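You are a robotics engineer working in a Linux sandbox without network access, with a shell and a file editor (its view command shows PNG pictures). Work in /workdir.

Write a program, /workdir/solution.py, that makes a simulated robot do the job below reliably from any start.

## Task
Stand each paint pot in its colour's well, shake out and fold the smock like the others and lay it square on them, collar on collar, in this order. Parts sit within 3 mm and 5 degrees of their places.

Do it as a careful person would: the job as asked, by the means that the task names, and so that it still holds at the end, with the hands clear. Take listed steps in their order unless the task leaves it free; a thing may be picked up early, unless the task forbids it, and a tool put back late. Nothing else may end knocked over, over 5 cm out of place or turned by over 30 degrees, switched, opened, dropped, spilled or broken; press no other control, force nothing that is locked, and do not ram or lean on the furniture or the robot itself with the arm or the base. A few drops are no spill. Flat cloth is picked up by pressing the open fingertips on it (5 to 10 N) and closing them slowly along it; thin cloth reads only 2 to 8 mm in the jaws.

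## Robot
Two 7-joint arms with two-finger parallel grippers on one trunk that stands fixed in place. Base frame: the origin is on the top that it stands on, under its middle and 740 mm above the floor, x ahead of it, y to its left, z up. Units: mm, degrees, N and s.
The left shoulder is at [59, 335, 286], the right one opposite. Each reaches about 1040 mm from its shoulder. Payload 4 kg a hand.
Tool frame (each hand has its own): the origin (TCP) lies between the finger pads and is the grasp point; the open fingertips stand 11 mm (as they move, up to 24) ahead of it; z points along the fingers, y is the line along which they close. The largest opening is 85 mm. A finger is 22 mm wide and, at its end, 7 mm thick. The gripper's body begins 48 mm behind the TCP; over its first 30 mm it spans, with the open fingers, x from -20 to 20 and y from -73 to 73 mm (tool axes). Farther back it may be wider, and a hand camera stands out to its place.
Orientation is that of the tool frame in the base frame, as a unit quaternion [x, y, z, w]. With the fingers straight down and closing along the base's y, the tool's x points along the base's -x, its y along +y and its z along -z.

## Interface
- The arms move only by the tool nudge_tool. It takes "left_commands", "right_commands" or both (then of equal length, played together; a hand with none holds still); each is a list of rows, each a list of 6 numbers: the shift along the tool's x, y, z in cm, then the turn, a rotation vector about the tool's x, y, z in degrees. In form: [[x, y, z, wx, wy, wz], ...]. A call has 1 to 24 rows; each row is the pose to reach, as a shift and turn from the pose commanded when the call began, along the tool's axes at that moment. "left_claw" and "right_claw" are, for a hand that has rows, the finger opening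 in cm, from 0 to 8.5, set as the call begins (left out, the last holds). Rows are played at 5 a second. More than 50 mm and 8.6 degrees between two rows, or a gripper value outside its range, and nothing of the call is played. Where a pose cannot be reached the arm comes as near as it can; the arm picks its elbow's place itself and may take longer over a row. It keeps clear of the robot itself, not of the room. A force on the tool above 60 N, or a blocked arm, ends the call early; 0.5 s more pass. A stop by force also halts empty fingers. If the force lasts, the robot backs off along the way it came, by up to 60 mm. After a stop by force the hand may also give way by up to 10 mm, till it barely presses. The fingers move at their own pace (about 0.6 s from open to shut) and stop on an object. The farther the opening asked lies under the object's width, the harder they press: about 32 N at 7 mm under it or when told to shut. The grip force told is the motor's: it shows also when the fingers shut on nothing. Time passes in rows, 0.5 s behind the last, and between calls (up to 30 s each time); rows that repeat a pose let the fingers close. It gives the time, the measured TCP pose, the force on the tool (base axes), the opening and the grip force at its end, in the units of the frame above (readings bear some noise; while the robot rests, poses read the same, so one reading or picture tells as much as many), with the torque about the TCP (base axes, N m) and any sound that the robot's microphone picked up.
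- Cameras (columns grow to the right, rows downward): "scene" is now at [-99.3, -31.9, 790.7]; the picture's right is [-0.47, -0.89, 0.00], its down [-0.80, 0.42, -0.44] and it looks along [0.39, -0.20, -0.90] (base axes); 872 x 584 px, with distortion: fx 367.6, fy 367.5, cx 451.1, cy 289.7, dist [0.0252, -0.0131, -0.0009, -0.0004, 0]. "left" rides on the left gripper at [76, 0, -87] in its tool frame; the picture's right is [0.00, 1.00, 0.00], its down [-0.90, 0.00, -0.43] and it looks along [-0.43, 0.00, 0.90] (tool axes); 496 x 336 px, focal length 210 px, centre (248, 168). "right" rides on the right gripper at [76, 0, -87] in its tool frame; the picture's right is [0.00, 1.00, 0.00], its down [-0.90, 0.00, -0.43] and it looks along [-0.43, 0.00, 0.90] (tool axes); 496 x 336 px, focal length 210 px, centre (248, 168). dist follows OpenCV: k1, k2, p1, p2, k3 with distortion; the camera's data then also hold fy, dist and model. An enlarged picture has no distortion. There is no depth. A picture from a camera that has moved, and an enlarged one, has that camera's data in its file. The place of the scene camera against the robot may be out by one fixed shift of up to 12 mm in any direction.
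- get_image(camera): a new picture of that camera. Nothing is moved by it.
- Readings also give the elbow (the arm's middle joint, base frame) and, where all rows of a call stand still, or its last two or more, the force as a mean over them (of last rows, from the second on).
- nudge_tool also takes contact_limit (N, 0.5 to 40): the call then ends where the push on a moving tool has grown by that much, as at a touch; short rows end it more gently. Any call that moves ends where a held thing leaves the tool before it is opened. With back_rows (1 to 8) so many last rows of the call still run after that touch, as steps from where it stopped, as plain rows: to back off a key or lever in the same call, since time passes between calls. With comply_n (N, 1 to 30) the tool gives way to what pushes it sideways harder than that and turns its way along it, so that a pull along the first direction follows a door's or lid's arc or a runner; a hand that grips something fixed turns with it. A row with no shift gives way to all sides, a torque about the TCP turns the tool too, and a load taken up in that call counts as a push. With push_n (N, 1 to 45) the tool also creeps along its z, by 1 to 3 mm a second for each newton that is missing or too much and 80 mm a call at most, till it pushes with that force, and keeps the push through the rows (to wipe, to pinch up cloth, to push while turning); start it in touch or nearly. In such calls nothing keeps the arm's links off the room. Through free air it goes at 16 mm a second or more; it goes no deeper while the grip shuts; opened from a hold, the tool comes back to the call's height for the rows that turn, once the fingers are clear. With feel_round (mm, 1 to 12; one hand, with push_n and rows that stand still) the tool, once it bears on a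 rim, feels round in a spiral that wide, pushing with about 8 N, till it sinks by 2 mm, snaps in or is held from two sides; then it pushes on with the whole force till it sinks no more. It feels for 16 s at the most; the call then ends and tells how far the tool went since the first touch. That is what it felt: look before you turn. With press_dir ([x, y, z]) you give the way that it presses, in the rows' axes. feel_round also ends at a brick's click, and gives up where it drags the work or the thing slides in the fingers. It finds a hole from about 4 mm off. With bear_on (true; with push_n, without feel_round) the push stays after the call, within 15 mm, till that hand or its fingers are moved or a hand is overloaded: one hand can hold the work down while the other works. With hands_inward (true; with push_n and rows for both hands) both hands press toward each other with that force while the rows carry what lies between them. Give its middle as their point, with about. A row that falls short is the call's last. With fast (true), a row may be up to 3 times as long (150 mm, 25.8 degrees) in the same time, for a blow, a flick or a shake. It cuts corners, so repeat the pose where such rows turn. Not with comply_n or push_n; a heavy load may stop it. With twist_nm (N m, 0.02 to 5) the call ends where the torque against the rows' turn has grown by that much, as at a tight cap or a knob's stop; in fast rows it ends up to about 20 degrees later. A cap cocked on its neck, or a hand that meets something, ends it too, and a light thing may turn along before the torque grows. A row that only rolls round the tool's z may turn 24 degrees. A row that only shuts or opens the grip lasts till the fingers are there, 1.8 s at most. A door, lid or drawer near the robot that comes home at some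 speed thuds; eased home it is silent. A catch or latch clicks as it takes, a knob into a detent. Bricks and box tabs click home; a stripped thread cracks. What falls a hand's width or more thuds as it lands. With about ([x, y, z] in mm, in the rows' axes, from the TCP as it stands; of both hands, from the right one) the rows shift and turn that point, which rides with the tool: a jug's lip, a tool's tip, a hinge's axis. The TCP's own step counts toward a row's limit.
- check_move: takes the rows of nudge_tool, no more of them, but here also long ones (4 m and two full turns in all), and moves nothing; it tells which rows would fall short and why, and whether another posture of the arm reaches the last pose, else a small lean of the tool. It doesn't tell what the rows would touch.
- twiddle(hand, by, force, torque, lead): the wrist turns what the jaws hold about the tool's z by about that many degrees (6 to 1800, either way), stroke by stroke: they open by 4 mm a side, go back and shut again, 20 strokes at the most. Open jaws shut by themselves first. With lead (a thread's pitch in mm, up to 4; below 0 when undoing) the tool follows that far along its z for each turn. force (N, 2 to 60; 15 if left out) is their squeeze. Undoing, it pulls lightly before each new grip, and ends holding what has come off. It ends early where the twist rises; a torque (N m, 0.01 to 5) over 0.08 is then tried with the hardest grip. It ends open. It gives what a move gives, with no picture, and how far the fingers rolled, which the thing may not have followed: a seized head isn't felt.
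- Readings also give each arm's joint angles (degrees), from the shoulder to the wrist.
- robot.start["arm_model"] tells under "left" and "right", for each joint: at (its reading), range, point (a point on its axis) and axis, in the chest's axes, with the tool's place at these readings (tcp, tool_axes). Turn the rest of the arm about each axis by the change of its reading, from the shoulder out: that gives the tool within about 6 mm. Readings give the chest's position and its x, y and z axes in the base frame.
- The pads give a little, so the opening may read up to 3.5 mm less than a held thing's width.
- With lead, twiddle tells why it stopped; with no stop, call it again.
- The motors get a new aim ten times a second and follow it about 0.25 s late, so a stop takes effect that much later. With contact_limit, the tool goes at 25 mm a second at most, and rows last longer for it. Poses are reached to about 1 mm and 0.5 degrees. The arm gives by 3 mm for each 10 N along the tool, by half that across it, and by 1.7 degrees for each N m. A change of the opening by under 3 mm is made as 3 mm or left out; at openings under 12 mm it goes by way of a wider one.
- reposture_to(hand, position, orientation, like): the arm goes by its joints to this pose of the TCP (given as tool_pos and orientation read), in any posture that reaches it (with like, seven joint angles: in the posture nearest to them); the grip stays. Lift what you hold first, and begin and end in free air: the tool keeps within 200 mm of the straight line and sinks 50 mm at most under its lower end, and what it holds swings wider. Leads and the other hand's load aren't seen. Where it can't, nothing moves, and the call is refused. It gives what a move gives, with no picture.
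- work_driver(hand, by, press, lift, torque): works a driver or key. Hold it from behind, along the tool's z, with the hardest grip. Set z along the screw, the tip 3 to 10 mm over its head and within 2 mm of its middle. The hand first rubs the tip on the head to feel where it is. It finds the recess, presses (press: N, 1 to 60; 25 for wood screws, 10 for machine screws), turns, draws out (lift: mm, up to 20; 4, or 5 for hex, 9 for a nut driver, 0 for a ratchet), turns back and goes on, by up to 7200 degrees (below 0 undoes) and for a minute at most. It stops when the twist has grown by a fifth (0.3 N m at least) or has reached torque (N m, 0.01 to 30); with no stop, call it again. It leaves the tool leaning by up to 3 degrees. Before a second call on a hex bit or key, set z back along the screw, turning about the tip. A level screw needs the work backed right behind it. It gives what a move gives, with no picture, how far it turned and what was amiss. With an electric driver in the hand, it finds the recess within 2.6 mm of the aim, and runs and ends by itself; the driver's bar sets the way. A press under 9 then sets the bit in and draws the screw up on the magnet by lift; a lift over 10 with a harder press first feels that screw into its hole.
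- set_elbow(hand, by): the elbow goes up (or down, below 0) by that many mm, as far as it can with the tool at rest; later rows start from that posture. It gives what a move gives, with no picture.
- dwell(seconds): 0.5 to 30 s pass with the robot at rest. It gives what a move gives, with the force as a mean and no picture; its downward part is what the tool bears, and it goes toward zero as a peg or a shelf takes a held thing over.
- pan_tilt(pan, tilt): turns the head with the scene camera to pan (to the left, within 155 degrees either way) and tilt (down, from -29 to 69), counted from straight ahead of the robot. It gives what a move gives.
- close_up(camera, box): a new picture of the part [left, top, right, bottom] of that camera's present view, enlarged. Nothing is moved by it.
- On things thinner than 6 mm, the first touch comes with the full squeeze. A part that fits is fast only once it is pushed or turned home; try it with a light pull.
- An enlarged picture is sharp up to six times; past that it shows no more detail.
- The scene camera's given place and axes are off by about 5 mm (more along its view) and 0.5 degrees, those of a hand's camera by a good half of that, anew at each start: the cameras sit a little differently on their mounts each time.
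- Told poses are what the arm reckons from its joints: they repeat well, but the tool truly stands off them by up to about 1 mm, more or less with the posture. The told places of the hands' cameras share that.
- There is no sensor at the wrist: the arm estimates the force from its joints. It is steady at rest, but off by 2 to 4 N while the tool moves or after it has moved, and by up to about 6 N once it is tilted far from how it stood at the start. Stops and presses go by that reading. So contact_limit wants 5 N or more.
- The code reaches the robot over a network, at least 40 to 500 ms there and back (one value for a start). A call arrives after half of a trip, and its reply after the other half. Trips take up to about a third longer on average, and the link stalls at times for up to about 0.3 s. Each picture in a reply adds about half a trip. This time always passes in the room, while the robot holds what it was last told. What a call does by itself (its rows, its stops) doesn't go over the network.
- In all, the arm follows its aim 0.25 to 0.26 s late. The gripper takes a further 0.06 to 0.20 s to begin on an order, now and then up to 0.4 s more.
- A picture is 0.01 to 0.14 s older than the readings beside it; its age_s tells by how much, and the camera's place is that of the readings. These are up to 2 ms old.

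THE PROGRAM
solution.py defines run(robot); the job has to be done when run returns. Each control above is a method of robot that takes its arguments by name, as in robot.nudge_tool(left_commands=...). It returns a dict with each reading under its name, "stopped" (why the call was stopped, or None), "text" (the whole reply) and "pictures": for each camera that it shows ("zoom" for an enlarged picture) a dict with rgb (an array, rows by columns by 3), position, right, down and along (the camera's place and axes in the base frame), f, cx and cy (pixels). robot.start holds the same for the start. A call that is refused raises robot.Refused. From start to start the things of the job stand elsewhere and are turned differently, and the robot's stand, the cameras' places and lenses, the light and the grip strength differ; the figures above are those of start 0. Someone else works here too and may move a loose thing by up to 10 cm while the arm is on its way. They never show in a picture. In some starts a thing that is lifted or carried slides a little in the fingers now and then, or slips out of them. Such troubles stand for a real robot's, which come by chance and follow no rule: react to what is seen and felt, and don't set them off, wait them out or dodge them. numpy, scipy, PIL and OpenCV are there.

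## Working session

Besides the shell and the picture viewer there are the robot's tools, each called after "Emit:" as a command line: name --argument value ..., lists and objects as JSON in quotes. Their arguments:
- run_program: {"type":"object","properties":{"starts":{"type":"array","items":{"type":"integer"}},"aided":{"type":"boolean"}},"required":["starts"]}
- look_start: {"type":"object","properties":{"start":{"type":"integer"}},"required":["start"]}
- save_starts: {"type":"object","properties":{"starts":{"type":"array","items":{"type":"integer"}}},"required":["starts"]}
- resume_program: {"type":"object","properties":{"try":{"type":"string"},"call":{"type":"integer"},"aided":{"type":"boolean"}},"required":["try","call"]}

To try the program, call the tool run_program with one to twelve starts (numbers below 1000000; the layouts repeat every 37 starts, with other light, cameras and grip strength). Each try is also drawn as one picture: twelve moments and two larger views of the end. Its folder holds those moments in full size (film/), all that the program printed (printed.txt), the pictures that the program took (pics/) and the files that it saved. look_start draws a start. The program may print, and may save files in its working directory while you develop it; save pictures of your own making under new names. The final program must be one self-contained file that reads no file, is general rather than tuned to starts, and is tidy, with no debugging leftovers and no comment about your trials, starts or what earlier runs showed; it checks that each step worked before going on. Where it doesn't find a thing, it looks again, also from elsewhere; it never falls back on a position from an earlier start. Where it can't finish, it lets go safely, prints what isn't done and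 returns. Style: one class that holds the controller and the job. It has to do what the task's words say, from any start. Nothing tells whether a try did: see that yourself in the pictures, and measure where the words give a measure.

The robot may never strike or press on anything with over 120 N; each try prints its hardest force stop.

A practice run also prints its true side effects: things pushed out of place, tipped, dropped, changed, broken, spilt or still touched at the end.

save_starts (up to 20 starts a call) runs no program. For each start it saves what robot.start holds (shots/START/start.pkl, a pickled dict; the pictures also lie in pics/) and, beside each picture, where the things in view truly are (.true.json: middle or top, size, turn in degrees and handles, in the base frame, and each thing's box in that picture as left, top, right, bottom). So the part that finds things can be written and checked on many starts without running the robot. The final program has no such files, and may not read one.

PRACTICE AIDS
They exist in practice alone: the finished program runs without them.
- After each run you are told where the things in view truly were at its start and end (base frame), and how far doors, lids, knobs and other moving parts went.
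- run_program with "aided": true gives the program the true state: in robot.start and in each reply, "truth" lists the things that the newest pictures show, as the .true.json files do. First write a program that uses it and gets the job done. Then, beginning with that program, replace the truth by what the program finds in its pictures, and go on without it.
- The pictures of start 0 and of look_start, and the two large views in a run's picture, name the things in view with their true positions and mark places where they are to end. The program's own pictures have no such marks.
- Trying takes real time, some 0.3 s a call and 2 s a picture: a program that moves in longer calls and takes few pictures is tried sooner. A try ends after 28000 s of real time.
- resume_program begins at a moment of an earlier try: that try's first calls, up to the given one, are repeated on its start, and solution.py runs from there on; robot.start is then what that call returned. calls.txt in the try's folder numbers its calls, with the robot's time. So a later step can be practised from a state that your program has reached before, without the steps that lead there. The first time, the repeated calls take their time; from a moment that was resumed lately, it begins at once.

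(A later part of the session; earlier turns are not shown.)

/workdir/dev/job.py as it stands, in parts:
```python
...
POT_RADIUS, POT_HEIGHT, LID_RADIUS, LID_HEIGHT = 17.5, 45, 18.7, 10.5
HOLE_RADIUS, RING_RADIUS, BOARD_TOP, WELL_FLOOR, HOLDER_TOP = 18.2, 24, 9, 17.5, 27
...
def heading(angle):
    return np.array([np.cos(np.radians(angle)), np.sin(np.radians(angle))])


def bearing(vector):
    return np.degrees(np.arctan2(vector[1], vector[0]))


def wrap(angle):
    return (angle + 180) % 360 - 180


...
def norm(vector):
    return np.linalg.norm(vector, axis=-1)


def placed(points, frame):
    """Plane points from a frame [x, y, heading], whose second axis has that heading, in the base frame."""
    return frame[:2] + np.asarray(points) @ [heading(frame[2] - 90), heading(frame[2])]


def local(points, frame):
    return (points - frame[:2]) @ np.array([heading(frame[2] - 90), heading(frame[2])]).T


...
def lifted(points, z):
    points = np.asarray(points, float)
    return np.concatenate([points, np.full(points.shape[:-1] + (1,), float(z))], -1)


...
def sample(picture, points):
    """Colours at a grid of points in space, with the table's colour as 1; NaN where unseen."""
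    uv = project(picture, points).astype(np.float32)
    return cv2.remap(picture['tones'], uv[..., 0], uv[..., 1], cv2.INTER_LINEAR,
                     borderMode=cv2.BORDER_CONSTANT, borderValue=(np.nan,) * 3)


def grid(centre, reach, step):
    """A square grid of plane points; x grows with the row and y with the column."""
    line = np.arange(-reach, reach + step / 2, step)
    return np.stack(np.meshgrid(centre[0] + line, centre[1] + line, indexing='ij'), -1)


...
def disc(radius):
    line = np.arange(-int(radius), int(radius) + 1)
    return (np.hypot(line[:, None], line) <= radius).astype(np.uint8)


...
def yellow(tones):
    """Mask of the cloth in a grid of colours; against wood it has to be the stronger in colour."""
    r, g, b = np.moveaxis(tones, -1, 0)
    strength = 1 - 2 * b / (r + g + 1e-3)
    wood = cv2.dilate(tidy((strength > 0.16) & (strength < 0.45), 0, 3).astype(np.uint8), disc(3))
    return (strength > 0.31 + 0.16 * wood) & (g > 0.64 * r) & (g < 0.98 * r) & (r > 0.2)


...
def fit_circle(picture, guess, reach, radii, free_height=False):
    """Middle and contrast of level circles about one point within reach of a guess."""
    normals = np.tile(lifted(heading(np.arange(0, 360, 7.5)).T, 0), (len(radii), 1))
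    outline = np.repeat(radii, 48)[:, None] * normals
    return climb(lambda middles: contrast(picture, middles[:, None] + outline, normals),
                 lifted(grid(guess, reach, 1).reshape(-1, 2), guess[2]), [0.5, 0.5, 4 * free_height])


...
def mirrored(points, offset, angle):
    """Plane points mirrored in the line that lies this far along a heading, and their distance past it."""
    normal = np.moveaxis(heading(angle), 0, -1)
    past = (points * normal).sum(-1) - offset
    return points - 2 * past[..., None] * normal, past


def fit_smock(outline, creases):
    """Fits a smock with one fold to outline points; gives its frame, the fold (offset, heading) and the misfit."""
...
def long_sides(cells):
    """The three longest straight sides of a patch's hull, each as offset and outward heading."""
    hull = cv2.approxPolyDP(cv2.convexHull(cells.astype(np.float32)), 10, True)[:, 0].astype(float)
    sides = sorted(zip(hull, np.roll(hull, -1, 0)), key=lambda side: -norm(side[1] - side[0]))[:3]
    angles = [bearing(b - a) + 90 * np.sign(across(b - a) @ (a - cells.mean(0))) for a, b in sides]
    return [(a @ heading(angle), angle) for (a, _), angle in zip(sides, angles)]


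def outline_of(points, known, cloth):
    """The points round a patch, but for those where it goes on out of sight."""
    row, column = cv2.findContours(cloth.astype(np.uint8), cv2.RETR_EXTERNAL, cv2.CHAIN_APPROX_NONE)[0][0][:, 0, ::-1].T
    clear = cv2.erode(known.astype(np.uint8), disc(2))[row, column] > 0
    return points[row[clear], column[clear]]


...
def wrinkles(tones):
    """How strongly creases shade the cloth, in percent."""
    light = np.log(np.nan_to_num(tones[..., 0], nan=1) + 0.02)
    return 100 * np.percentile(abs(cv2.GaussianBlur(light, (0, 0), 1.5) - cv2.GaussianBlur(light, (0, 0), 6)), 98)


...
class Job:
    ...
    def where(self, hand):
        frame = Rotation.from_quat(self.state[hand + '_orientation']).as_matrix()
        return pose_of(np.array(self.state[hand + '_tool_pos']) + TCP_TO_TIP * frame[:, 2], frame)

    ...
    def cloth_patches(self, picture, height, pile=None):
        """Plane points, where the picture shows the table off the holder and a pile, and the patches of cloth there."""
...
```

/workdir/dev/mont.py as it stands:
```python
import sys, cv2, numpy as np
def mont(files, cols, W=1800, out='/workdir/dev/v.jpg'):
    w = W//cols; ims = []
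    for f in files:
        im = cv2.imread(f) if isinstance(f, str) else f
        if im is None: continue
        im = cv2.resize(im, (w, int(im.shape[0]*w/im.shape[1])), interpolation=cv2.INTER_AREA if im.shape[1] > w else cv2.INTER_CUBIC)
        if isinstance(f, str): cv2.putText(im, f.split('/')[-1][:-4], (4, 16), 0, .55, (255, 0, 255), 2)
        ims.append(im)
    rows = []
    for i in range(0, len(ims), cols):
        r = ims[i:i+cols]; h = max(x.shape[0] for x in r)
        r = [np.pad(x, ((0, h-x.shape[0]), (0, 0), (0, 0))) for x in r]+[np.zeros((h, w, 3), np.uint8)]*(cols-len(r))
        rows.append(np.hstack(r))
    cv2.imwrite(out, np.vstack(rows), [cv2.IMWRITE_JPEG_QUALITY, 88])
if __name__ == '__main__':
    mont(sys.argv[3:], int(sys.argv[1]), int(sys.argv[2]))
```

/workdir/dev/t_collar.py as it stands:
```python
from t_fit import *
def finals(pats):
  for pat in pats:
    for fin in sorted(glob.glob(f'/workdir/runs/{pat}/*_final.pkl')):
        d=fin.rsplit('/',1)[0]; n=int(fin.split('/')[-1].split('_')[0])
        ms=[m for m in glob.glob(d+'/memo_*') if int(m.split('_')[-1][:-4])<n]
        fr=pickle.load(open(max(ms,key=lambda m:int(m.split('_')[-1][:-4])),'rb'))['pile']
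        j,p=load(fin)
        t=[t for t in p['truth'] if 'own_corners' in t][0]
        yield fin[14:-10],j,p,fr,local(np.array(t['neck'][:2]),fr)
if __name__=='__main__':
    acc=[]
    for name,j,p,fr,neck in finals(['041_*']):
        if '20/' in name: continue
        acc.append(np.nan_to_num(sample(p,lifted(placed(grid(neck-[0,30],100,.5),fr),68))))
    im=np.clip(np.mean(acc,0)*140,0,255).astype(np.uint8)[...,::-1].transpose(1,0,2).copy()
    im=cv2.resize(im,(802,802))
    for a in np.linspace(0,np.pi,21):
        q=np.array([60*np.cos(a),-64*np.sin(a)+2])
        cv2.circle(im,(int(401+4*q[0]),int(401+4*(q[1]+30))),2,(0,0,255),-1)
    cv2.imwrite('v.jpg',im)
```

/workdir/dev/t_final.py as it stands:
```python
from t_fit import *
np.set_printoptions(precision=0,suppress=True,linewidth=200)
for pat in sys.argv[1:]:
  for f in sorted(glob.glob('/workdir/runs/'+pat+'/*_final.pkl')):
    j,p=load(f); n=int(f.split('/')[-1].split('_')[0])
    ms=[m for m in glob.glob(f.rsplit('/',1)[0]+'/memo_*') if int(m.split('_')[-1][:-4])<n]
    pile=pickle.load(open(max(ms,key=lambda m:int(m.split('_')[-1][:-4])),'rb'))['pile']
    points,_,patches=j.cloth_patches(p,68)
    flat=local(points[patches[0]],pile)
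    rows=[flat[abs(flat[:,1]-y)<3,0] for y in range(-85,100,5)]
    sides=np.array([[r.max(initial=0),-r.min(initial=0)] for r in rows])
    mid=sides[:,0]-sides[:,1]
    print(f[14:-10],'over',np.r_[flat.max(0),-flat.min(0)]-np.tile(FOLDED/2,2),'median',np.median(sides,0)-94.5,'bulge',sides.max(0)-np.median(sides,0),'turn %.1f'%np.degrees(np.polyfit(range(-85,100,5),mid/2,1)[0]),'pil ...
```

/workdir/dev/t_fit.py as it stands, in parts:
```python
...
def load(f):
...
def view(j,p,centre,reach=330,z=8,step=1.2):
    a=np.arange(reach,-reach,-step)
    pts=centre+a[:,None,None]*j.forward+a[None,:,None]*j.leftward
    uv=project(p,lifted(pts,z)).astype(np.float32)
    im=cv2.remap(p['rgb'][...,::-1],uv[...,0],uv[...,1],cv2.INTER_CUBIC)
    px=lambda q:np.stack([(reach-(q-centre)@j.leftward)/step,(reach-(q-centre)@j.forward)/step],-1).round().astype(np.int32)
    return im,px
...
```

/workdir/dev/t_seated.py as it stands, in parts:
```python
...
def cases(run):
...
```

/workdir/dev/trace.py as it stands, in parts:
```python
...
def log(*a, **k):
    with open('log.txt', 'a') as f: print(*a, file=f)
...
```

```bash
cd /workdir/dev && cat > t_seated4.py <<'E'
from t_seated import *
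out=[]
for run in ('039','040','041'):
  for name,n,colour,j,p,l in cases(run):
    top=np.r_[j.wells[colour],WELL_FLOOR+POT_HEIGHT]
    lid,r=fit_circle(p,top,4,[LID_RADIUS],True)
    t=sample(p,lifted(grid(lid,15,1),lid[2]))[disc(15)>0]
    sp=np.ptp(np.percentile(t,[2,98],axis=0),axis=0)
    out.append((sp.max()/(t.mean(0).max()+0.5),name,n,colour,round(r,2),lid-top,sp,t.mean(0)))
out.sort(key=lambda o:-o[0])
np.set_printoptions(precision=2)
for o in out[:25]+out[-3:]: print('%.3f'%o[0],*o[1:])
print(len(out), sorted(o[4] for o in out)[:12])
E
python t_seated4.py
```

```text
0.691 041_start19 322 orange 0.57 [ -2.38   4.81 -12.5 ] [0.81 0.77 1.05] [1.02 0.62 0.35]
0.664 041_start19 353 orange 0.47 [-0.28  3.09  0.25] [0.43 0.69 1.04] [1.07 0.59 0.27]
0.653 041_start19 64 orange 0.46 [  1.34   1.84 -14.  ] [0.41 0.68 1.01] [1.05 0.58 0.27]
0.219 041_start1 293 black 0.79 [ 0.44 -1.91 -4.  ] [0.21 0.2  0.22] [0.51 0.49 0.53]
0.217 041_start1 130 black 0.78 [ 0.25 -1.62 -3.25] [0.21 0.2  0.22] [0.5  0.48 0.52]
0.215 041_start19 68 orange 0.72 [ 4.91 -4.03 -4.25] [0.37 0.23 0.2 ] [1.22 0.59 0.13]
0.211 041_start8 119 black 0.78 [ 2.03 -1.91 -2.75] [0.2  0.19 0.21] [0.47 0.44 0.48]
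0.209 041_start19 106 black 0.78 [ 2.34 -1.25 -2.  ] [0.19 0.18 0.2 ] [0.45 0.42 0.45]
0.207 041_start4 49 black 0.74 [-0.38  1.12  1.25] [0.18 0.18 0.2 ] [0.46 0.44 0.47]
0.206 041_start19 334 black 0.8 [ 3.38 -2.12 -3.  ] [0.19 0.18 0.2 ] [0.45 0.42 0.45]
0.204 041_start34 484 black 0.73 [ 0.75 -1.44 -2.  ] [0.19 0.18 0.2 ] [0.47 0.44 0.48]
0.202 041_start19 325 orange 0.74 [ 4.06 -3.59 -7.  ] [0.33 0.2  0.19] [1.14 0.55 0.11]
0.202 041_start8 317 black 0.79 [ 2.09 -2.34 -3.5 ] [0.18 0.17 0.19] [0.43 0.4  0.44]
0.197 040_start24 91 black 0.77 [-1.03  0.12 -0.75] [0.16 0.16 0.18] [0.38 0.36 0.4 ]
0.197 041_start4 459 black 0.79 [ 1.66 -1.06 -4.75] [0.18 0.18 0.19] [0.48 0.45 0.49]
0.194 040_start6 108 black 0.76 [ 0.75 -0.59 -0.75] [0.16 0.15 0.16] [0.35 0.32 0.34]
0.191 040_start19 92 black 0.76 [ 1.75 -0.25  1.  ] [0.16 0.16 0.17] [0.4  0.38 0.41]
0.188 040_start1 130 black 0.84 [-1.75 -1.12 -4.25] [0.18 0.17 0.19] [0.48 0.46 0.5 ]
0.185 040_start22 171 black 0.83 [-3.75  0.47 -3.75] [0.17 0.16 0.18] [0.46 0.43 0.46]
0.180 041_start28 178 black 0.75 [ 0.44 -0.84 -2.75] [0.18 0.18 0.19] [0.56 0.52 0.56]
0.180 041_start28 339 black 0.77 [ 3.16 -1.41 -3.75] [0.19 0.18 0.2 ] [0.59 0.56 0.6 ]
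0.175 040_start34 108 black 0.79 [-0.84 -2.62 -3.  ] [0.15 0.15 0.16] [0.42 0.39 0.42]
0.173 041_start6 120 black 0.8 [ 1.97 -1.81 -4.  ] [0.17 0.17 0.18] [0.55 0.52 0.55]
0.173 041_start24 92 black 0.76 [ 0.28  0.88 -2.25] [0.17 0.16 0.17] [0.48 0.46 0.49]
0.173 041_start9 293 black 0.74 [-0.59 -0.62 -0.25] [0.15 0.15 0.16] [0.42 0.4  0.42]
0.061 041_start11 113 blue 0.84 [-1.12 -0.97 -2.5 ] [0.09 0.06 0.09] [0.39 0.53 1.01]
0.060 041_start11 397 blue 0.83 [-1.62 -0.94 -2.  ] [0.08 0.06 0.09] [0.36 0.49 0.93]
0.060 041_start9 287 green 0.75 [ 0.22  0.78 -2.  ] [0.08 0.06 0.08] [0.48 0.89 0.53]
148 [np.float32(0.46), np.float32(0.47), np.float32(0.57), np.float32(0.61), np.float32(0.62), np.float32(0.62), np.float32(0.63), np.float32(0.63), np.float32(0.63), np.float32(0.64), np.float32(0.64), np.float32(0.64)]
```

```bash
cd /workdir/dev && sed -i 's/^for o in out\[:25\]+out\[-3:\]/for o in [o for o in out if o[3]!="black"][:12]/' t_seated4.py && python t_seated4.py; grep -c "NOTE seated" ../runs/03[5-9]*/log.txt | grep -v ":0"; grep -h "NOTE seated" ../runs/03[5-9]*/log.txt ../runs/040*/log.txt | awk '{print $NF}' | sort -n | head -20 | tr '\n' ' '
```

```text
0.691 041_start19 322 orange 0.57 [ -2.38   4.81 -12.5 ] [0.81 0.77 1.05] [1.02 0.62 0.35]
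0.664 041_start19 353 orange 0.47 [-0.28  3.09  0.25] [0.43 0.69 1.04] [1.07 0.59 0.27]
0.653 041_start19 64 orange 0.46 [  1.34   1.84 -14.  ] [0.41 0.68 1.01] [1.05 0.58 0.27]
0.215 041_start19 68 orange 0.72 [ 4.91 -4.03 -4.25] [0.37 0.23 0.2 ] [1.22 0.59 0.13]
0.202 041_start19 325 orange 0.74 [ 4.06 -3.59 -7.  ] [0.33 0.2  0.19] [1.14 0.55 0.11]
0.143 040_start9 75 green 0.73 [-1.31 -0.59 -2.5 ] [0.19 0.16 0.2 ] [0.53 0.9  0.59]
0.137 040_start1 71 green 0.73 [-0.47  0.34 -1.5 ] [0.18 0.14 0.19] [0.52 0.88 0.57]
0.133 040_start19 168 green 0.78 [ 0.   -1.53 -4.25] [0.18 0.14 0.18] [0.51 0.85 0.55]
0.132 040_start22 104 red 0.75 [-3.41 -0.12 -1.  ] [0.15 0.19 0.22] [1.2  0.45 0.45]
0.129 040_start22 138 blue 0.83 [-2.88 -1.47 -1.25] [0.2  0.15 0.13] [0.47 0.59 1.06]
0.128 041_start28 72 green 0.71 [ 1.22 -0.12 -2.5 ] [0.18 0.17 0.19] [0.65 0.96 0.68]
0.128 040_start34 50 green 0.7 [ 0.53 -2.06 -3.  ] [0.15 0.11 0.16] [0.45 0.73 0.48]
148 [np.float32(0.46), np.float32(0.47), np.float32(0.57), np.float32(0.61), np.float32(0.62), np.float32(0.62), np.float32(0.63), np.float32(0.63), np.float32(0.63), np.float32(0.64), np.float32(0.64), np.float32(0.64)]
0.59 0.63 0.63 0.64 0.65 0.65 0.66 0.69 0.69 0.7 0.7 0.71 0.72 0.72 0.73 0.73 0.73 0.74 0.74 0.74 
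```

```bash
cd /workdir/dev && python t_flaps.py '041_*' '040_*'; python t_final.py '041_*' | tail -30
```

```text
041_start1/265   | flap  45 neck  90 | flaps n  42 f  74 w 172 178 182 neck n 102 f  80 | hem  66   9 neck -17 | hem   48  -95 neck  27 103 top 86
041_start11/368  | flap  33 neck  81 | flaps n  36 f  72 w 171 177 165 neck n  81 f  84 | hem  51 -30 neck   1 | hem   31  -93 neck  -9 102 top 91
041_start19/303  | flap  50 neck  88 | flaps n  51 f  67 w 171 177 180 neck n  93 f  87 | hem  35 -18 neck -12 | hem   67  -86 neck  21 100 top 89
041_start20/287  | flap  50 neck  90 | flaps n  48 f  64 w 171 165 156 neck n  89 f  67 | hem  54 -29 neck  -4 | hem   22  -87 neck  10 -27 top 121
041_start20/445  | flap  56 neck 105 | flaps n  56 f  54 w 180 171 168 neck n 110 f  58 | hem  52 -25 neck -46 | hem   64  -92 neck  61 104 top 83
041_start22/325  | flap  44 neck  79 | flaps n  43 f  75 w 174 183 180 neck n  81 f  99 | hem  58 -15 neck  -7 | hem   22  -98 neck  17 120 top 89
041_start24/290  | flap  53 neck  80 | flaps n  57 f  66 w 174 179 177 neck n  89 f  88 | hem  22 -46 neck   9 | hem   64  -51 neck -14 111 top 86
041_start28/312  | flap  39 neck  91 | flaps n  40 f  67 w 172 183 185 neck n  98 f  86 | hem  41 -16 neck -12 | hem   67  -62 neck  23  98 top 89
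041_start34/456  | flap  47 neck  93 | flaps n  49 f  51 w 175 171 177 neck n  92 f  86 | hem  10 -48 neck   4 | hem   70  -16 neck  -7 105 top 89
041_start4/426   | flap  60 neck  81 | flaps n  62 f  62 w 174 183 177 neck n  82 f  95 | hem  33 -18 neck  -3 | hem   52 -106 neck  20 105 top 86
041_start8/287   | flap  53 neck  84 | flaps n  54 f  74 w 180 183 177 neck n  86 f  91 | hem  58 -22 neck  -6 | hem   62  -91 neck  26  93 top 85
041_start9/265   | flap  46 neck  86 | flaps n  46 f  62 w 168 174 174 neck n  87 f  87 | hem  26 -36 neck   4 | hem   34  -52 neck   1 105 top 85
040_start1/266   | flap  51 neck  77 | flaps n  49 f  64 w 183 189 186 neck n  76 f 110 | hem  34 -47 neck  23 | hem   76  -57 neck -17  95 top 84
040_start19/301  | flap  47 neck  88 | flaps n  48 f  56 w 177 180 180 neck n  94 f  86 | hem  26 -28 neck   4 | hem   67  -57 neck  -2 103 top 87
040_start22/364  | flap  46 neck  93 | flaps n  42 f  40 w 195 201 186 neck n  99 f  87 | hem  94 -63 neck -15 | hem  101  -94 neck  66 125 top 85
041_start1/265 over [ 5. -7. 10.  6.] median [5. 7.] bulge [0. 3.] turn 1.8 pile [ 391. -248. -180.]
041_start11/368 over [-6.  4.  6. -2.] median [-6. -0.] bulge [0. 6.] turn -1.7 pile [ 336. -316. -180.]
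041_start19/303 over [ 8. -8. 10.  4.] median [4. 5.] bulge [4. 4.] turn -2.6 pile [ 402. -258. -179.]
041_start20/287 over [ -8. -13.  20.  45.] median [-8. -4.] bulge [ 0. 24.] turn 3.8 pile [ 312. -321. -180.]
041_start20/445 over [20. -1. 13. -3.] median [11.  4.] bulge [9. 9.] turn 1.6 pile [ 339. -326. -180.]
041_start22/325 over [ 9.  8. 24. -6.] median [ 3. 18.] bulge [6. 6.] turn -3.0 pile [ 339. -344. -180.]
041_start24/290 over [-1.  9. 18. -0.] median [-3.  9.] bulge [2. 8.] turn -2.6 pile [ 589. -159. -135.]
041_start28/312 over [ 12. -10.   5.   4.] median [10.  3.] bulge [2. 2.] turn 1.2 pile [ 574. -164. -135.]
041_start34/456 over [-0. -1.  9.  9.] median [-6.  6.] bulge [6. 3.] turn -1.4 pile [ 394. -352. -180.]
041_start4/426 over [ 8.  3. 16.  2.] median [5. 7.] bulge [3. 9.] turn -2.3 pile [ 339. -300. -180.]
041_start8/287 over [ 6. -9. 12.  8.] median [3. 6.] bulge [3. 6.] turn -0.6 pile [ 339. -351. -180.]
041_start9/265 over [-3.  4.  3.  1.] median [-6. -3.] bulge [3. 6.] turn -1.0 pile [ 409. -244. -180.]Traceback (most recent call last):
  File "/workdir/dev/t_flaps.py", line 26, in <module>
    if kind=='strip': out+=' | flaps n %3.0f f %3.0f w %3.0f %3.0f %3.0f neck n %3.0f f %3.0f'%(edge(flat,25,1)-hem[0,0],edge(flat,25,-1)+hem[1,0],*[edge(flat,y,1)+edge(flat,y,-1) for y in (25,215,350)],edge(flat,350,1)-neck[0],edge(flat,350,-1)+neck[0])
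                                                                                                                                                     ~~~~^^^^^^^^^^
  File "/workdir/dev/t_flaps.py", line 4, in edge
    return (s*flat[abs(flat[:,1]-y)<12,0]).max()
           ~~~~~~~~~~~~~~~~~~~~~~~~~~~~~~~~~~~^^
    return umr_maximum(a, axis, None, out, keepdims, initial, where)
ValueError: zero-size array to reduction operation maximum which has no identity
```

```bash
cd /workdir/dev && cat t_seq.py; python t_seq.py 041 1,19,8,9
```

```text
"""per run: last lay, strip, package, final, with the true neck (red) and own corners (green)"""
from t_fit import *
ims=[]
run=sys.argv[1]
for s in sys.argv[2].split(','):
    d=f'/workdir/runs/{run}_start{s}'
    fin=sorted(glob.glob(d+'/*_final.pkl'))[-1]; n=int(fin.split('/')[-1].split('_')[0])
    sm=[f for f in sorted(glob.glob(d+'/*_smock.pkl')) if int(f.split('/')[-1].split('_')[0])<n]
    for f,z,reach in ((sm[-4],5,250),(sm[-3],8,250),(sm[-1],22,150),(fin,68,150)):
        j,p=load(f)
        points,known,patches=j.cloth_patches(p,z,None if f==fin else p['pile'])
        c=points[patches[0]].mean(0)
        im,px=view(j,p,c,reach,z,reach/275)
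        for t in p['truth'] or []:
            if 'own_corners' in t:
                for a in px(np.array(t['own_corners'])[:,:2]): cv2.circle(im,tuple(a),4,(0,255,0),2)
                cv2.circle(im,tuple(px(np.array(t['neck'][:2]))),4,(0,0,255),2)
        cv2.putText(im,f.split('runs/')[1][:-4].replace('_start','/'),(4,22),0,.7,(255,0,255),2); ims.append(im)
mont(ims,4,int(sys.argv[3]) if len(sys.argv)>3 else 1800)
```

View /workdir/dev/v.jpg

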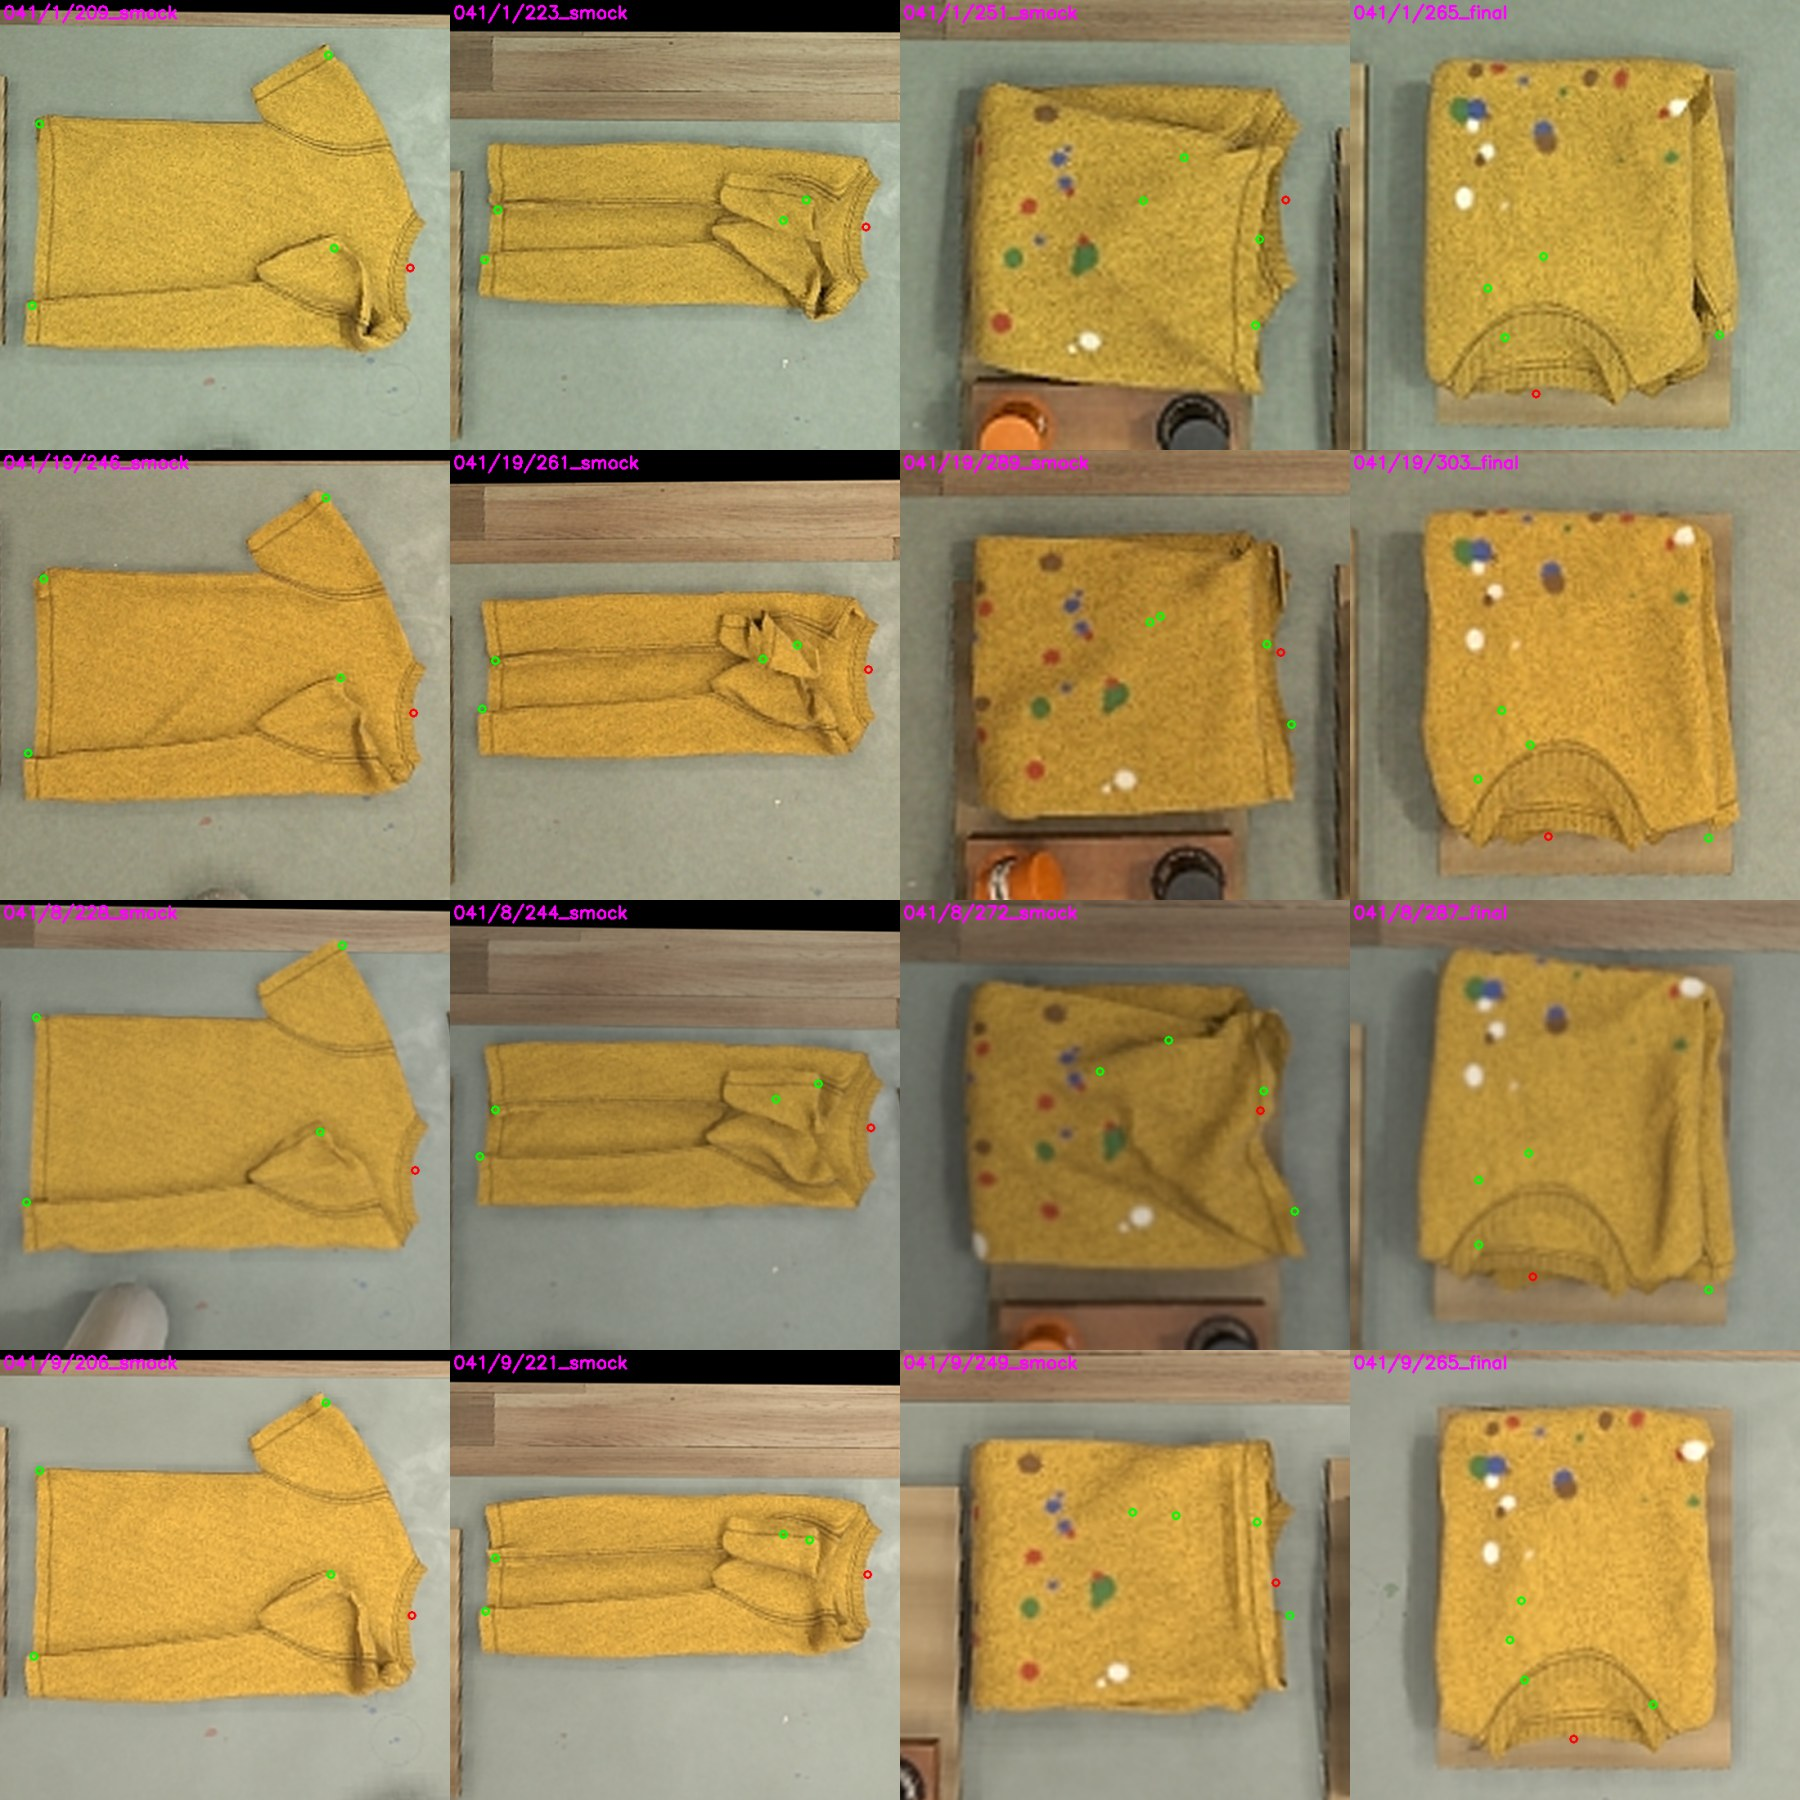

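```bash
cd /workdir/dev && cat > t_neck.py <<'E'
from t_fit import *
from multiprocessing import Pool
import re
def near_side(cells, back):
    angles = back + np.arange(-12, 12.1, 0.5)
    reach = (cells - cells.mean(0)) @ heading(angles)
    angle = angles[np.percentile(reach, 99, axis=0).argmin()]
    return (cells @ heading(angle)).max(), angle
def one(f):
    n=int(f.split('/')[-1].split('_')[0]); d=f.rsplit('/',1)[0]
    L=open(d+'/log.txt').read()
    k=re.search(r'\[%d\] get_image[^\n]*\n(?:\[%d\][^\n]*\n[^\n]*\n)?(NOTE fit[^\n]*)'%(n,n+1),L)
    if not k: return None
    j,p=load(f)
    points,known,patches=j.cloth_patches(p,8,p['pile']); cloth=patches[0]; cells=points[cloth]
    o=outline_of(points,known,cloth)
    a=fit_smock(o,long_sides(cells)); b=fit_smock(o,[near_side(cells,bearing(-j.forward))])
    frame,crease,misfit=b
    t=[t for t in p['truth'] if 'own_corners' in t][0]
    neck=np.array(t['neck'][:2]); hem=np.array(t['own_corners'])[:2,:2]
    P=lambda q:-mirrored(np.array(q),*crease)[1]
    side=min((1,-1),key=lambda s: mirrored(placed([[160*s,0],[190*s,338]],frame),*crease)[1].max())
    flat=local(cells,frame)*[side,1]
    near=flat[abs(flat[:,0]-52)<32]
    tip=near[near[:,1]>near[:,1].max()-4].mean(0) if len(near) else np.zeros(2)
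    tipd=P(placed(tip*[side,1],frame))-52
    return (f[14:-10],k[1].split()[-1]=='True',k[1].split()[-2]=='True',len(cells)*.09,a[2],b[2],wrap(a[0][2]-b[0][2]),P(placed([0,25],frame)),P(placed([0,412],frame)),tipd,P(neck),max(P(hem))-160,min(P(hem)))
if __name__=='__main__':
    fs=sorted(glob.glob('/workdir/runs/04[01]_*/*_smock.pkl'))
    fs=[f for f in fs if glob.glob(f.rsplit('/',1)[0]+'/memo_*')]
    R=[r for r in Pool(8).map(one,fs) if r]
    print('name taut painted area misfit3 misfit1 dturn | hem neckfit necktip necktrue hemtrue flap')
    for r in R:
        if r[1] or (r[4]<8)!=(r[5]<8) or (r[4]<8 and abs(r[6])>10): print(r[0].ljust(16),int(r[1]),int(r[2]),'%.0f %.1f %.1f %4.0f | %3.0f %3.0f %3.0f %3.0f %3.0f %3.0f'%r[3:])
    print(len(R))
E
nproc; time python t_neck.py
```

```text
2
name taut painted area misfit3 misfit1 dturn | hem neckfit necktip necktrue hemtrue flap
041_start1/188   1 1 1067 5.0 5.1    0 |  89  82  73  71  70  50
041_start1/209   1 0 1102 3.6 3.6    0 |  93  84  83  86  86  44
041_start11/230  0 1 997 7.1 5.0  178 | 270 -117 -58  52 143 288
041_start11/258  0 1 905 3.4 3.4   93 | -94 188 179 194  16  18
041_start11/308  1 0 1105 4.1 4.1    1 | 109  62  77  82 107  32
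041_start19/246  1 0 1110 3.0 3.0   -1 |  95  82  77  83  87  53
041_start20/224  1 0 1121 2.7 2.7    0 |  93  83  82  88  86  47
041_start20/342  0 0 773 5.6 5.6  -73 | -122 107 104  14  92   8
041_start20/364  1 1 1130 2.7 2.8    0 |  99 105 102 101  95  47
041_start20/384  1 0 1137 3.5 3.5   -1 |  97 102  97 103  81  53
041_start22/246  1 1 1093 4.0 4.0    0 |  73 103  91  91  65  73
041_start22/267  1 0 1125 3.8 3.8    0 | 105  74  74  79  96  47
041_start22/433  0 1 728 3.2 3.2  -60 | -122  72  91  73 103  12
041_start24/221  1 0 1088 4.0 3.9    0 |  89  77  78  78  90  54
041_start28/231  1 1 1035 6.6 6.6    0 |  94  82  77  76  35  61
041_start28/250  1 0 1082 3.8 3.8    0 |  94  79  80  85  83  44
041_start34/316  1 0 1112 3.4 3.4    0 |  95  80  84  84  94  54
041_start34/336  1 1 1106 3.6 3.6    0 | 102  67  67  62 101  62
041_start34/357  1 0 1092 3.9 3.8    0 | 104  67  68  67 101  53
041_start34/377  1 1 1106 3.6 3.6    0 |  96  79  72  68  84  52
041_start34/396  1 0 1067 4.6 4.6    0 |  91  73  77  92  86  50
041_start4/348   1 1 1103 3.3 3.3    0 |  98  75  77  77  92  52
041_start4/368   1 0 1100 4.0 4.0    0 |  94  71  73  78  94  63
041_start6/210   1 1 1034 5.2 5.2    0 |  93  71  66  68  53  65
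041_start6/229   1 1 1104 8.0 3.6    0 |  99  78  75  81  97  62
041_start6/334   0 1 647 7.3 7.3   78 | 110 -138 -50  73  18  18
041_start6/364   1 1 1100 4.0 4.1    0 |  82  94  88  88  76  42
041_start6/384   1 0 1108 5.3 5.3    0 |  90  78  85  84  74  77
041_start8/207   1 1 1058 4.3 4.3    0 |  79  86  72  75  68  61
041_start8/228   1 0 1141 3.7 3.7    0 | 102  80  76  80  97  52
041_start9/206   1 0 1106 3.4 3.4    0 |  95  75  78  81  96  49
76
real	0m46.282s
user	1m19.167s
sys	0m4.688s
```

```bash
cd /workdir/dev && cat > t_collar2.py <<'E'
from t_collar import *
def collar(picture, frame, z, AX=(58,60), G=5):
    normals = heading(np.linspace(200, 340, 29)).T
    necks = grid((0, 105), 60, 2).reshape(-1, 2)
    light = [np.log(np.nan_to_num(sample(picture, lifted(placed(necks[:, None] + normals * np.add(AX,gap), frame), z))[..., 0], nan=1) + 0.05)
             for gap in (-G, 0, G)]
    lines = np.clip(np.minimum(light[0], light[2]) - light[1], -0.05, 0.1).mean(1)
    return necks[lines.argmax()], 100*lines.max(), lines, necks
if __name__=='__main__':
  F=list(finals(['041_*','040_*']))
  for AX,G in (((58,60),5),((60,62),5),((58,58),6),((62,58),6)):
    print(AX,G)
    for name,j,p,fr,neck in F:
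        n,s,l,N=collar(p,fr,68,AX,G)
        print('  ',name.ljust(16),neck,n,n-neck,'%.1f second %.1f'%(s,100*l[norm(N-n)>20].max()))
E
python t_collar2.py
```

```text
(58, 60) 5
   041_start1/265   [ 27. 103.] [ 22. 107.] [-5.  4.] 6.8 second 0.6
   041_start11/368  [ -9. 102.] [-12. 115.] [-3. 13.] 5.4 second 0.5
   041_start19/303  [ 21. 100.] [ 14. 103.] [-7.  3.] 5.6 second 1.3
   041_start20/287  [ 10. -27.] [ -6. 103.] [-16. 130.] 3.5 second 1.0
   041_start20/445  [ 61. 104.] [ 56. 111.] [-5.  7.] 3.8 second 0.8
   041_start22/325  [ 17. 120.] [ 16. 131.] [-1. 11.] 5.2 second 0.1
   041_start24/290  [-14. 111.] [-20. 115.] [-6.  4.] 6.3 second 0.3
   041_start28/312  [23. 98.] [ 14. 103.] [-9.  5.] 2.9 second 0.8
   041_start34/456  [ -7. 105.] [-16. 103.] [-9. -2.] 4.6 second 0.9
   041_start4/426   [ 20. 105.] [ 16. 117.] [-4. 12.] 4.0 second 1.5
   041_start8/287   [26. 93.] [22. 97.] [-4.  4.] 6.1 second 0.4
   041_start9/265   [  1. 105.] [ -2. 111.] [-3.  6.] 6.1 second 1.0
   040_start1/266   [-17.  95.] [-20. 101.] [-3.  6.] 6.9 second 1.3
   040_start19/301  [ -2. 103.] [ -8. 105.] [-6.  2.] 6.6 second 0.6
   040_start22/364  [ 66. 125.] [-18.  61.] [-84. -64.] 0.4 second 0.1
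   040_start24/1154 [-11. 101.] [-16. 105.] [-5.  4.] 5.4 second 1.2
   040_start24/287  [-24.  93.] [-32.  95.] [-8.  2.] 6.2 second 1.5
   040_start24/692  [-13.  98.] [-16.  99.] [-3.  1.] 5.5 second 1.7
   040_start24/943  [ 9. 98.] [ 12. 103.] [3. 5.] 2.5 second 1.2
   040_start34/297  [ 19. 104.] [  8. 107.] [-11.   3.] 4.2 second -0.0
   040_start34/540  [17. 95.] [  8. 105.] [-9. 10.] 3.8 second 1.5
   040_start9/1031  [ 10. 100.] [  8. 107.] [-2.  7.] 5.6 second 0.4
   040_start9/273   [  6. 103.] [  2. 111.] [-4.  8.] 5.7 second 0.4
   040_start9/763   [ 22. 104.] [ 22. 113.] [0. 9.] 7.1 second 0.8
(60, 62) 5
   041_start1/265   [ 27. 103.] [ 22. 109.] [-5.  6.] 7.8 second 0.7
   041_start11/368  [ -9. 102.] [-12. 117.] [-3. 15.] 5.6 second 0.9
   041_start19/303  [ 21. 100.] [ 12. 105.] [-9.  5.] 3.8 second 1.3
   041_start20/287  [ 10. -27.] [ -6. 109.] [-16. 136.] 3.4 second 1.0
   041_start20/445  [ 61. 104.] [ 56. 115.] [-5. 11.] 4.3 second 0.5
   041_start22/325  [ 17. 120.] [ 16. 133.] [-1. 13.] 4.6 second 0.1
   041_start24/290  [-14. 111.] [-20. 117.] [-6.  6.] 6.2 second 0.4
   041_start28/312  [23. 98.] [ 16. 105.] [-7.  7.] 2.8 second 1.1
   041_start34/456  [ -7. 105.] [-16. 107.] [-9.  2.] 4.4 second 0.6
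   041_start4/426   [ 20. 105.] [ 16. 119.] [-4. 14.] 3.2 second 1.0
   041_start8/287   [26. 93.] [22. 99.] [-4.  6.] 5.4 second 0.4
   041_start9/265   [  1. 105.] [ -2. 115.] [-3. 10.] 5.9 second 1.1
   040_start1/266   [-17.  95.] [-20. 105.] [-3. 10.] 5.9 second 1.1
   040_start19/301  [ -2. 103.] [ -8. 109.] [-6.  6.] 6.1 second 0.6
   040_start22/364  [ 66. 125.] [-10.  59.] [-76. -66.] 0.7 second 0.2
   040_start24/1154 [-11. 101.] [-16. 107.] [-5.  6.] 3.9 second 0.9
   040_start24/287  [-24.  93.] [-32.  99.] [-8.  6.] 5.3 second 1.5
   040_start24/692  [-13.  98.] [-16. 101.] [-3.  3.] 4.5 second 1.7
   040_start24/943  [ 9. 98.] [ 14. 105.] [5. 7.] 1.5 second 1.1
   040_start34/297  [ 19. 104.] [  8. 111.] [-11.   7.] 4.1 second 0.0
   040_start34/540  [17. 95.] [  8. 107.] [-9. 12.] 3.3 second 1.7
   040_start9/1031  [ 10. 100.] [  8. 109.] [-2.  9.] 4.9 second 0.4
   040_start9/273   [  6. 103.] [  4. 113.] [-2. 10.] 6.3 second 0.3
   040_start9/763   [ 22. 104.] [ 22. 115.] [ 0. 11.] 6.6 second 0.8
(58, 58) 6
   041_start1/265   [ 27. 103.] [ 24. 105.] [-3.  2.] 7.8 second 1.1
   041_start11/368  [ -9. 102.] [-12. 113.] [-3. 11.] 6.5 second 1.8
   041_start19/303  [ 21. 100.] [ 14. 103.] [-7.  3.] 5.5 second 1.9
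   041_start20/287  [ 10. -27.] [ -6. 103.] [-16. 130.] 4.1 second 1.3
   041_start20/445  [ 61. 104.] [ 54. 111.] [-7.  7.] 4.2 second 1.0
   041_start22/325  [ 17. 120.] [ 16. 129.] [-1.  9.] 5.2 second -0.1
   041_start24/290  [-14. 111.] [-20. 113.] [-6.  2.] 7.1 second 0.5
   041_start28/312  [23. 98.] [ 16. 101.] [-7.  3.] 3.7 second 1.1
   041_start34/456  [ -7. 105.] [-16. 103.] [-9. -2.] 5.2 second 1.0
   041_start4/426   [ 20. 105.] [ 16. 115.] [-4. 10.] 4.3 second 1.9
   041_start8/287   [26. 93.] [22. 95.] [-4.  2.] 6.7 second 0.7
   041_start9/265   [  1. 105.] [ -2. 109.] [-3.  4.] 6.3 second 1.4
   040_start1/266   [-17.  95.] [-20.  99.] [-3.  4.] 7.3 second 1.7
   040_start19/301  [ -2. 103.] [ -8. 103.] [-6.  0.] 6.7 second 1.0
   040_start22/364  [ 66. 125.] [-10.  53.] [-76. -72.] 0.7 second 0.3
   040_start24/1154 [-11. 101.] [-16. 103.] [-5.  2.] 5.3 second 1.4
   040_start24/287  [-24.  93.] [-32.  93.] [-8. -0.] 6.6 second 2.0
   040_start24/692  [-13.  98.] [-16.  97.] [-3. -1.] 5.5 second 2.1
   040_start24/943  [ 9. 98.] [ 12. 101.] [3. 3.] 2.2 second 1.8
   040_start34/297  [ 19. 104.] [  8. 105.] [-11.   1.] 4.7 second 0.2
   040_start34/540  [17. 95.] [  8. 103.] [-9.  8.] 4.4 second 2.3
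   040_start9/1031  [ 10. 100.] [  8. 105.] [-2.  5.] 5.9 second 1.0
   040_start9/273   [  6. 103.] [  2. 109.] [-4.  6.] 6.1 second 0.5
   040_start9/763   [ 22. 104.] [ 22. 111.] [0. 7.] 7.3 second 1.2
(62, 58) 6
   041_start1/265   [ 27. 103.] [ 24. 107.] [-3.  4.] 6.9 second 1.2
   041_start11/368  [ -9. 102.] [-12. 115.] [-3. 13.] 4.7 second 1.3
   041_start19/303  [ 21. 100.] [  8. 101.] [-13.   1.] 3.0 second 1.7
   041_start20/287  [ 10. -27.] [ -4. 107.] [-14. 134.] 3.8 second 1.4
   041_start20/445  [ 61. 104.] [ 56. 111.] [-5.  7.] 3.8 second 0.6
   041_start22/325  [ 17. 120.] [ 14. 129.] [-3.  9.] 2.2 second 0.0
   041_start24/290  [-14. 111.] [-20. 115.] [-6.  4.] 4.4 second 0.5
   041_start28/312  [23. 98.] [ 14. 101.] [-9.  3.] 2.1 second 1.2
   041_start34/456  [ -7. 105.] [-16. 103.] [-9. -2.] 3.4 second 0.6
   041_start4/426   [ 20. 105.] [ 12. 115.] [-8. 10.] 1.6 second 0.3
   041_start8/287   [26. 93.] [20. 97.] [-6.  4.] 4.1 second 0.8
   041_start9/265   [  1. 105.] [ -2. 113.] [-3.  8.] 3.9 second 1.9
   040_start1/266   [-17.  95.] [-16.  99.] [1. 4.] 4.4 second 1.2
   040_start19/301  [ -2. 103.] [ -8. 107.] [-6.  4.] 4.3 second 0.6
   040_start22/364  [ 66. 125.] [-8. 55.] [-74. -70.] 1.1 second 0.3
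   040_start24/1154 [-11. 101.] [-12. 103.] [-1.  2.] 2.2 second 1.3
   040_start24/287  [-24.  93.] [-32.  97.] [-8.  4.] 3.5 second 1.4
   040_start24/692  [-13.  98.] [-12.  97.] [ 1. -1.] 2.3 second 2.1
   040_start24/943  [ 9. 98.] [ 16. 155.] [ 7. 57.] 1.9 second 1.0
   040_start34/297  [ 19. 104.] [  8. 107.] [-11.   3.] 3.8 second 0.1
   040_start34/540  [17. 95.] [  8. 105.] [-9. 10.] 1.9 second 1.1
   040_start9/1031  [ 10. 100.] [ 10. 107.] [0. 7.] 3.4 second 0.4
   040_start9/273   [  6. 103.] [  4. 111.] [-2.  8.] 5.0 second 0.6
   040_start9/763   [ 22. 104.] [ 22. 113.] [0. 9.] 4.6 second 0.9
```

```bash
cd /workdir/dev && cat > t_collar3.py <<'E'
from t_collar2 import *
F=list(finals(['041_*','040_*']))
R=[]
for name,j,p,fr,neck in F:
    n,s,l,N=collar(p,fr,78,(58,58),6)
    t=sample(p,lifted(placed(grid((0,0),1,1/30)*[68,50]+[0,-15],fr),78))
    plain=cv2.erode((yellow(t)&(t[...,2]<0.5*t[...,1])&(t[...,1]>0.7*t[...,0])).astype(np.uint8),disc(3))>0
    t2=np.where(plain[...,None],t,np.median(t[plain],0))
    w=wrinkles(t2)
    im,px=view(j,p,fr[:2],150,72,150/200)
    cv2.putText(im,'%s w%.1f %s'%(name.replace('_start','/'),w,n),(4,22),0,.7,(255,0,255),2)
    R.append((w,im)); print(name,n-neck,'%.1f w %.1f'%(s,w))
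R.sort(key=lambda r:-r[0])
mont([r[1] for r in R],6,1800)
E
python t_collar3.py
```

```text
041_start1/265 [-5.  2.] 8.0 w 4.2
041_start11/368 [-3. 11.] 5.8 w 5.1
041_start19/303 [-9.  1.] 4.6 w 3.6
041_start20/287 [-16. 130.] 4.5 w 11.2
041_start20/445 [-7.  5.] 5.1 w 3.4
041_start22/325 [-3.  7.] 4.2 w 4.2
041_start24/290 [-6.  2.] 6.4 w 2.5
041_start28/312 [-9.  3.] 3.8 w 3.2
041_start34/456 [-11.  -4.] 5.3 w 2.9
041_start4/426 [-6. 10.] 3.7 w 6.7
041_start8/287 [-6.  2.] 6.6 w 8.9
041_start9/265 [-3.  4.] 6.3 w 3.6
040_start1/266 [-3.  4.] 7.3 w 3.4
040_start19/301 [-6.  0.] 7.0 w 2.9
040_start22/364 [-76. -70.] 0.7 w 3.7
040_start24/1154 [-5.  2.] 4.5 w 3.7
040_start24/287 [-8. -0.] 6.8 w 3.3
040_start24/692 [-3. -1.] 5.4 w 3.6
040_start24/943 [ 5. 53.] 1.9 w 3.6
040_start34/297 [-11.   1.] 5.2 w 2.9
040_start34/540 [-11.   8.] 3.8 w 5.0
040_start9/1031 [-2.  5.] 5.9 w 2.9
040_start9/273 [-4.  4.] 6.3 w 3.0
040_start9/763 [-2.  7.] 7.7 w 2.7
```

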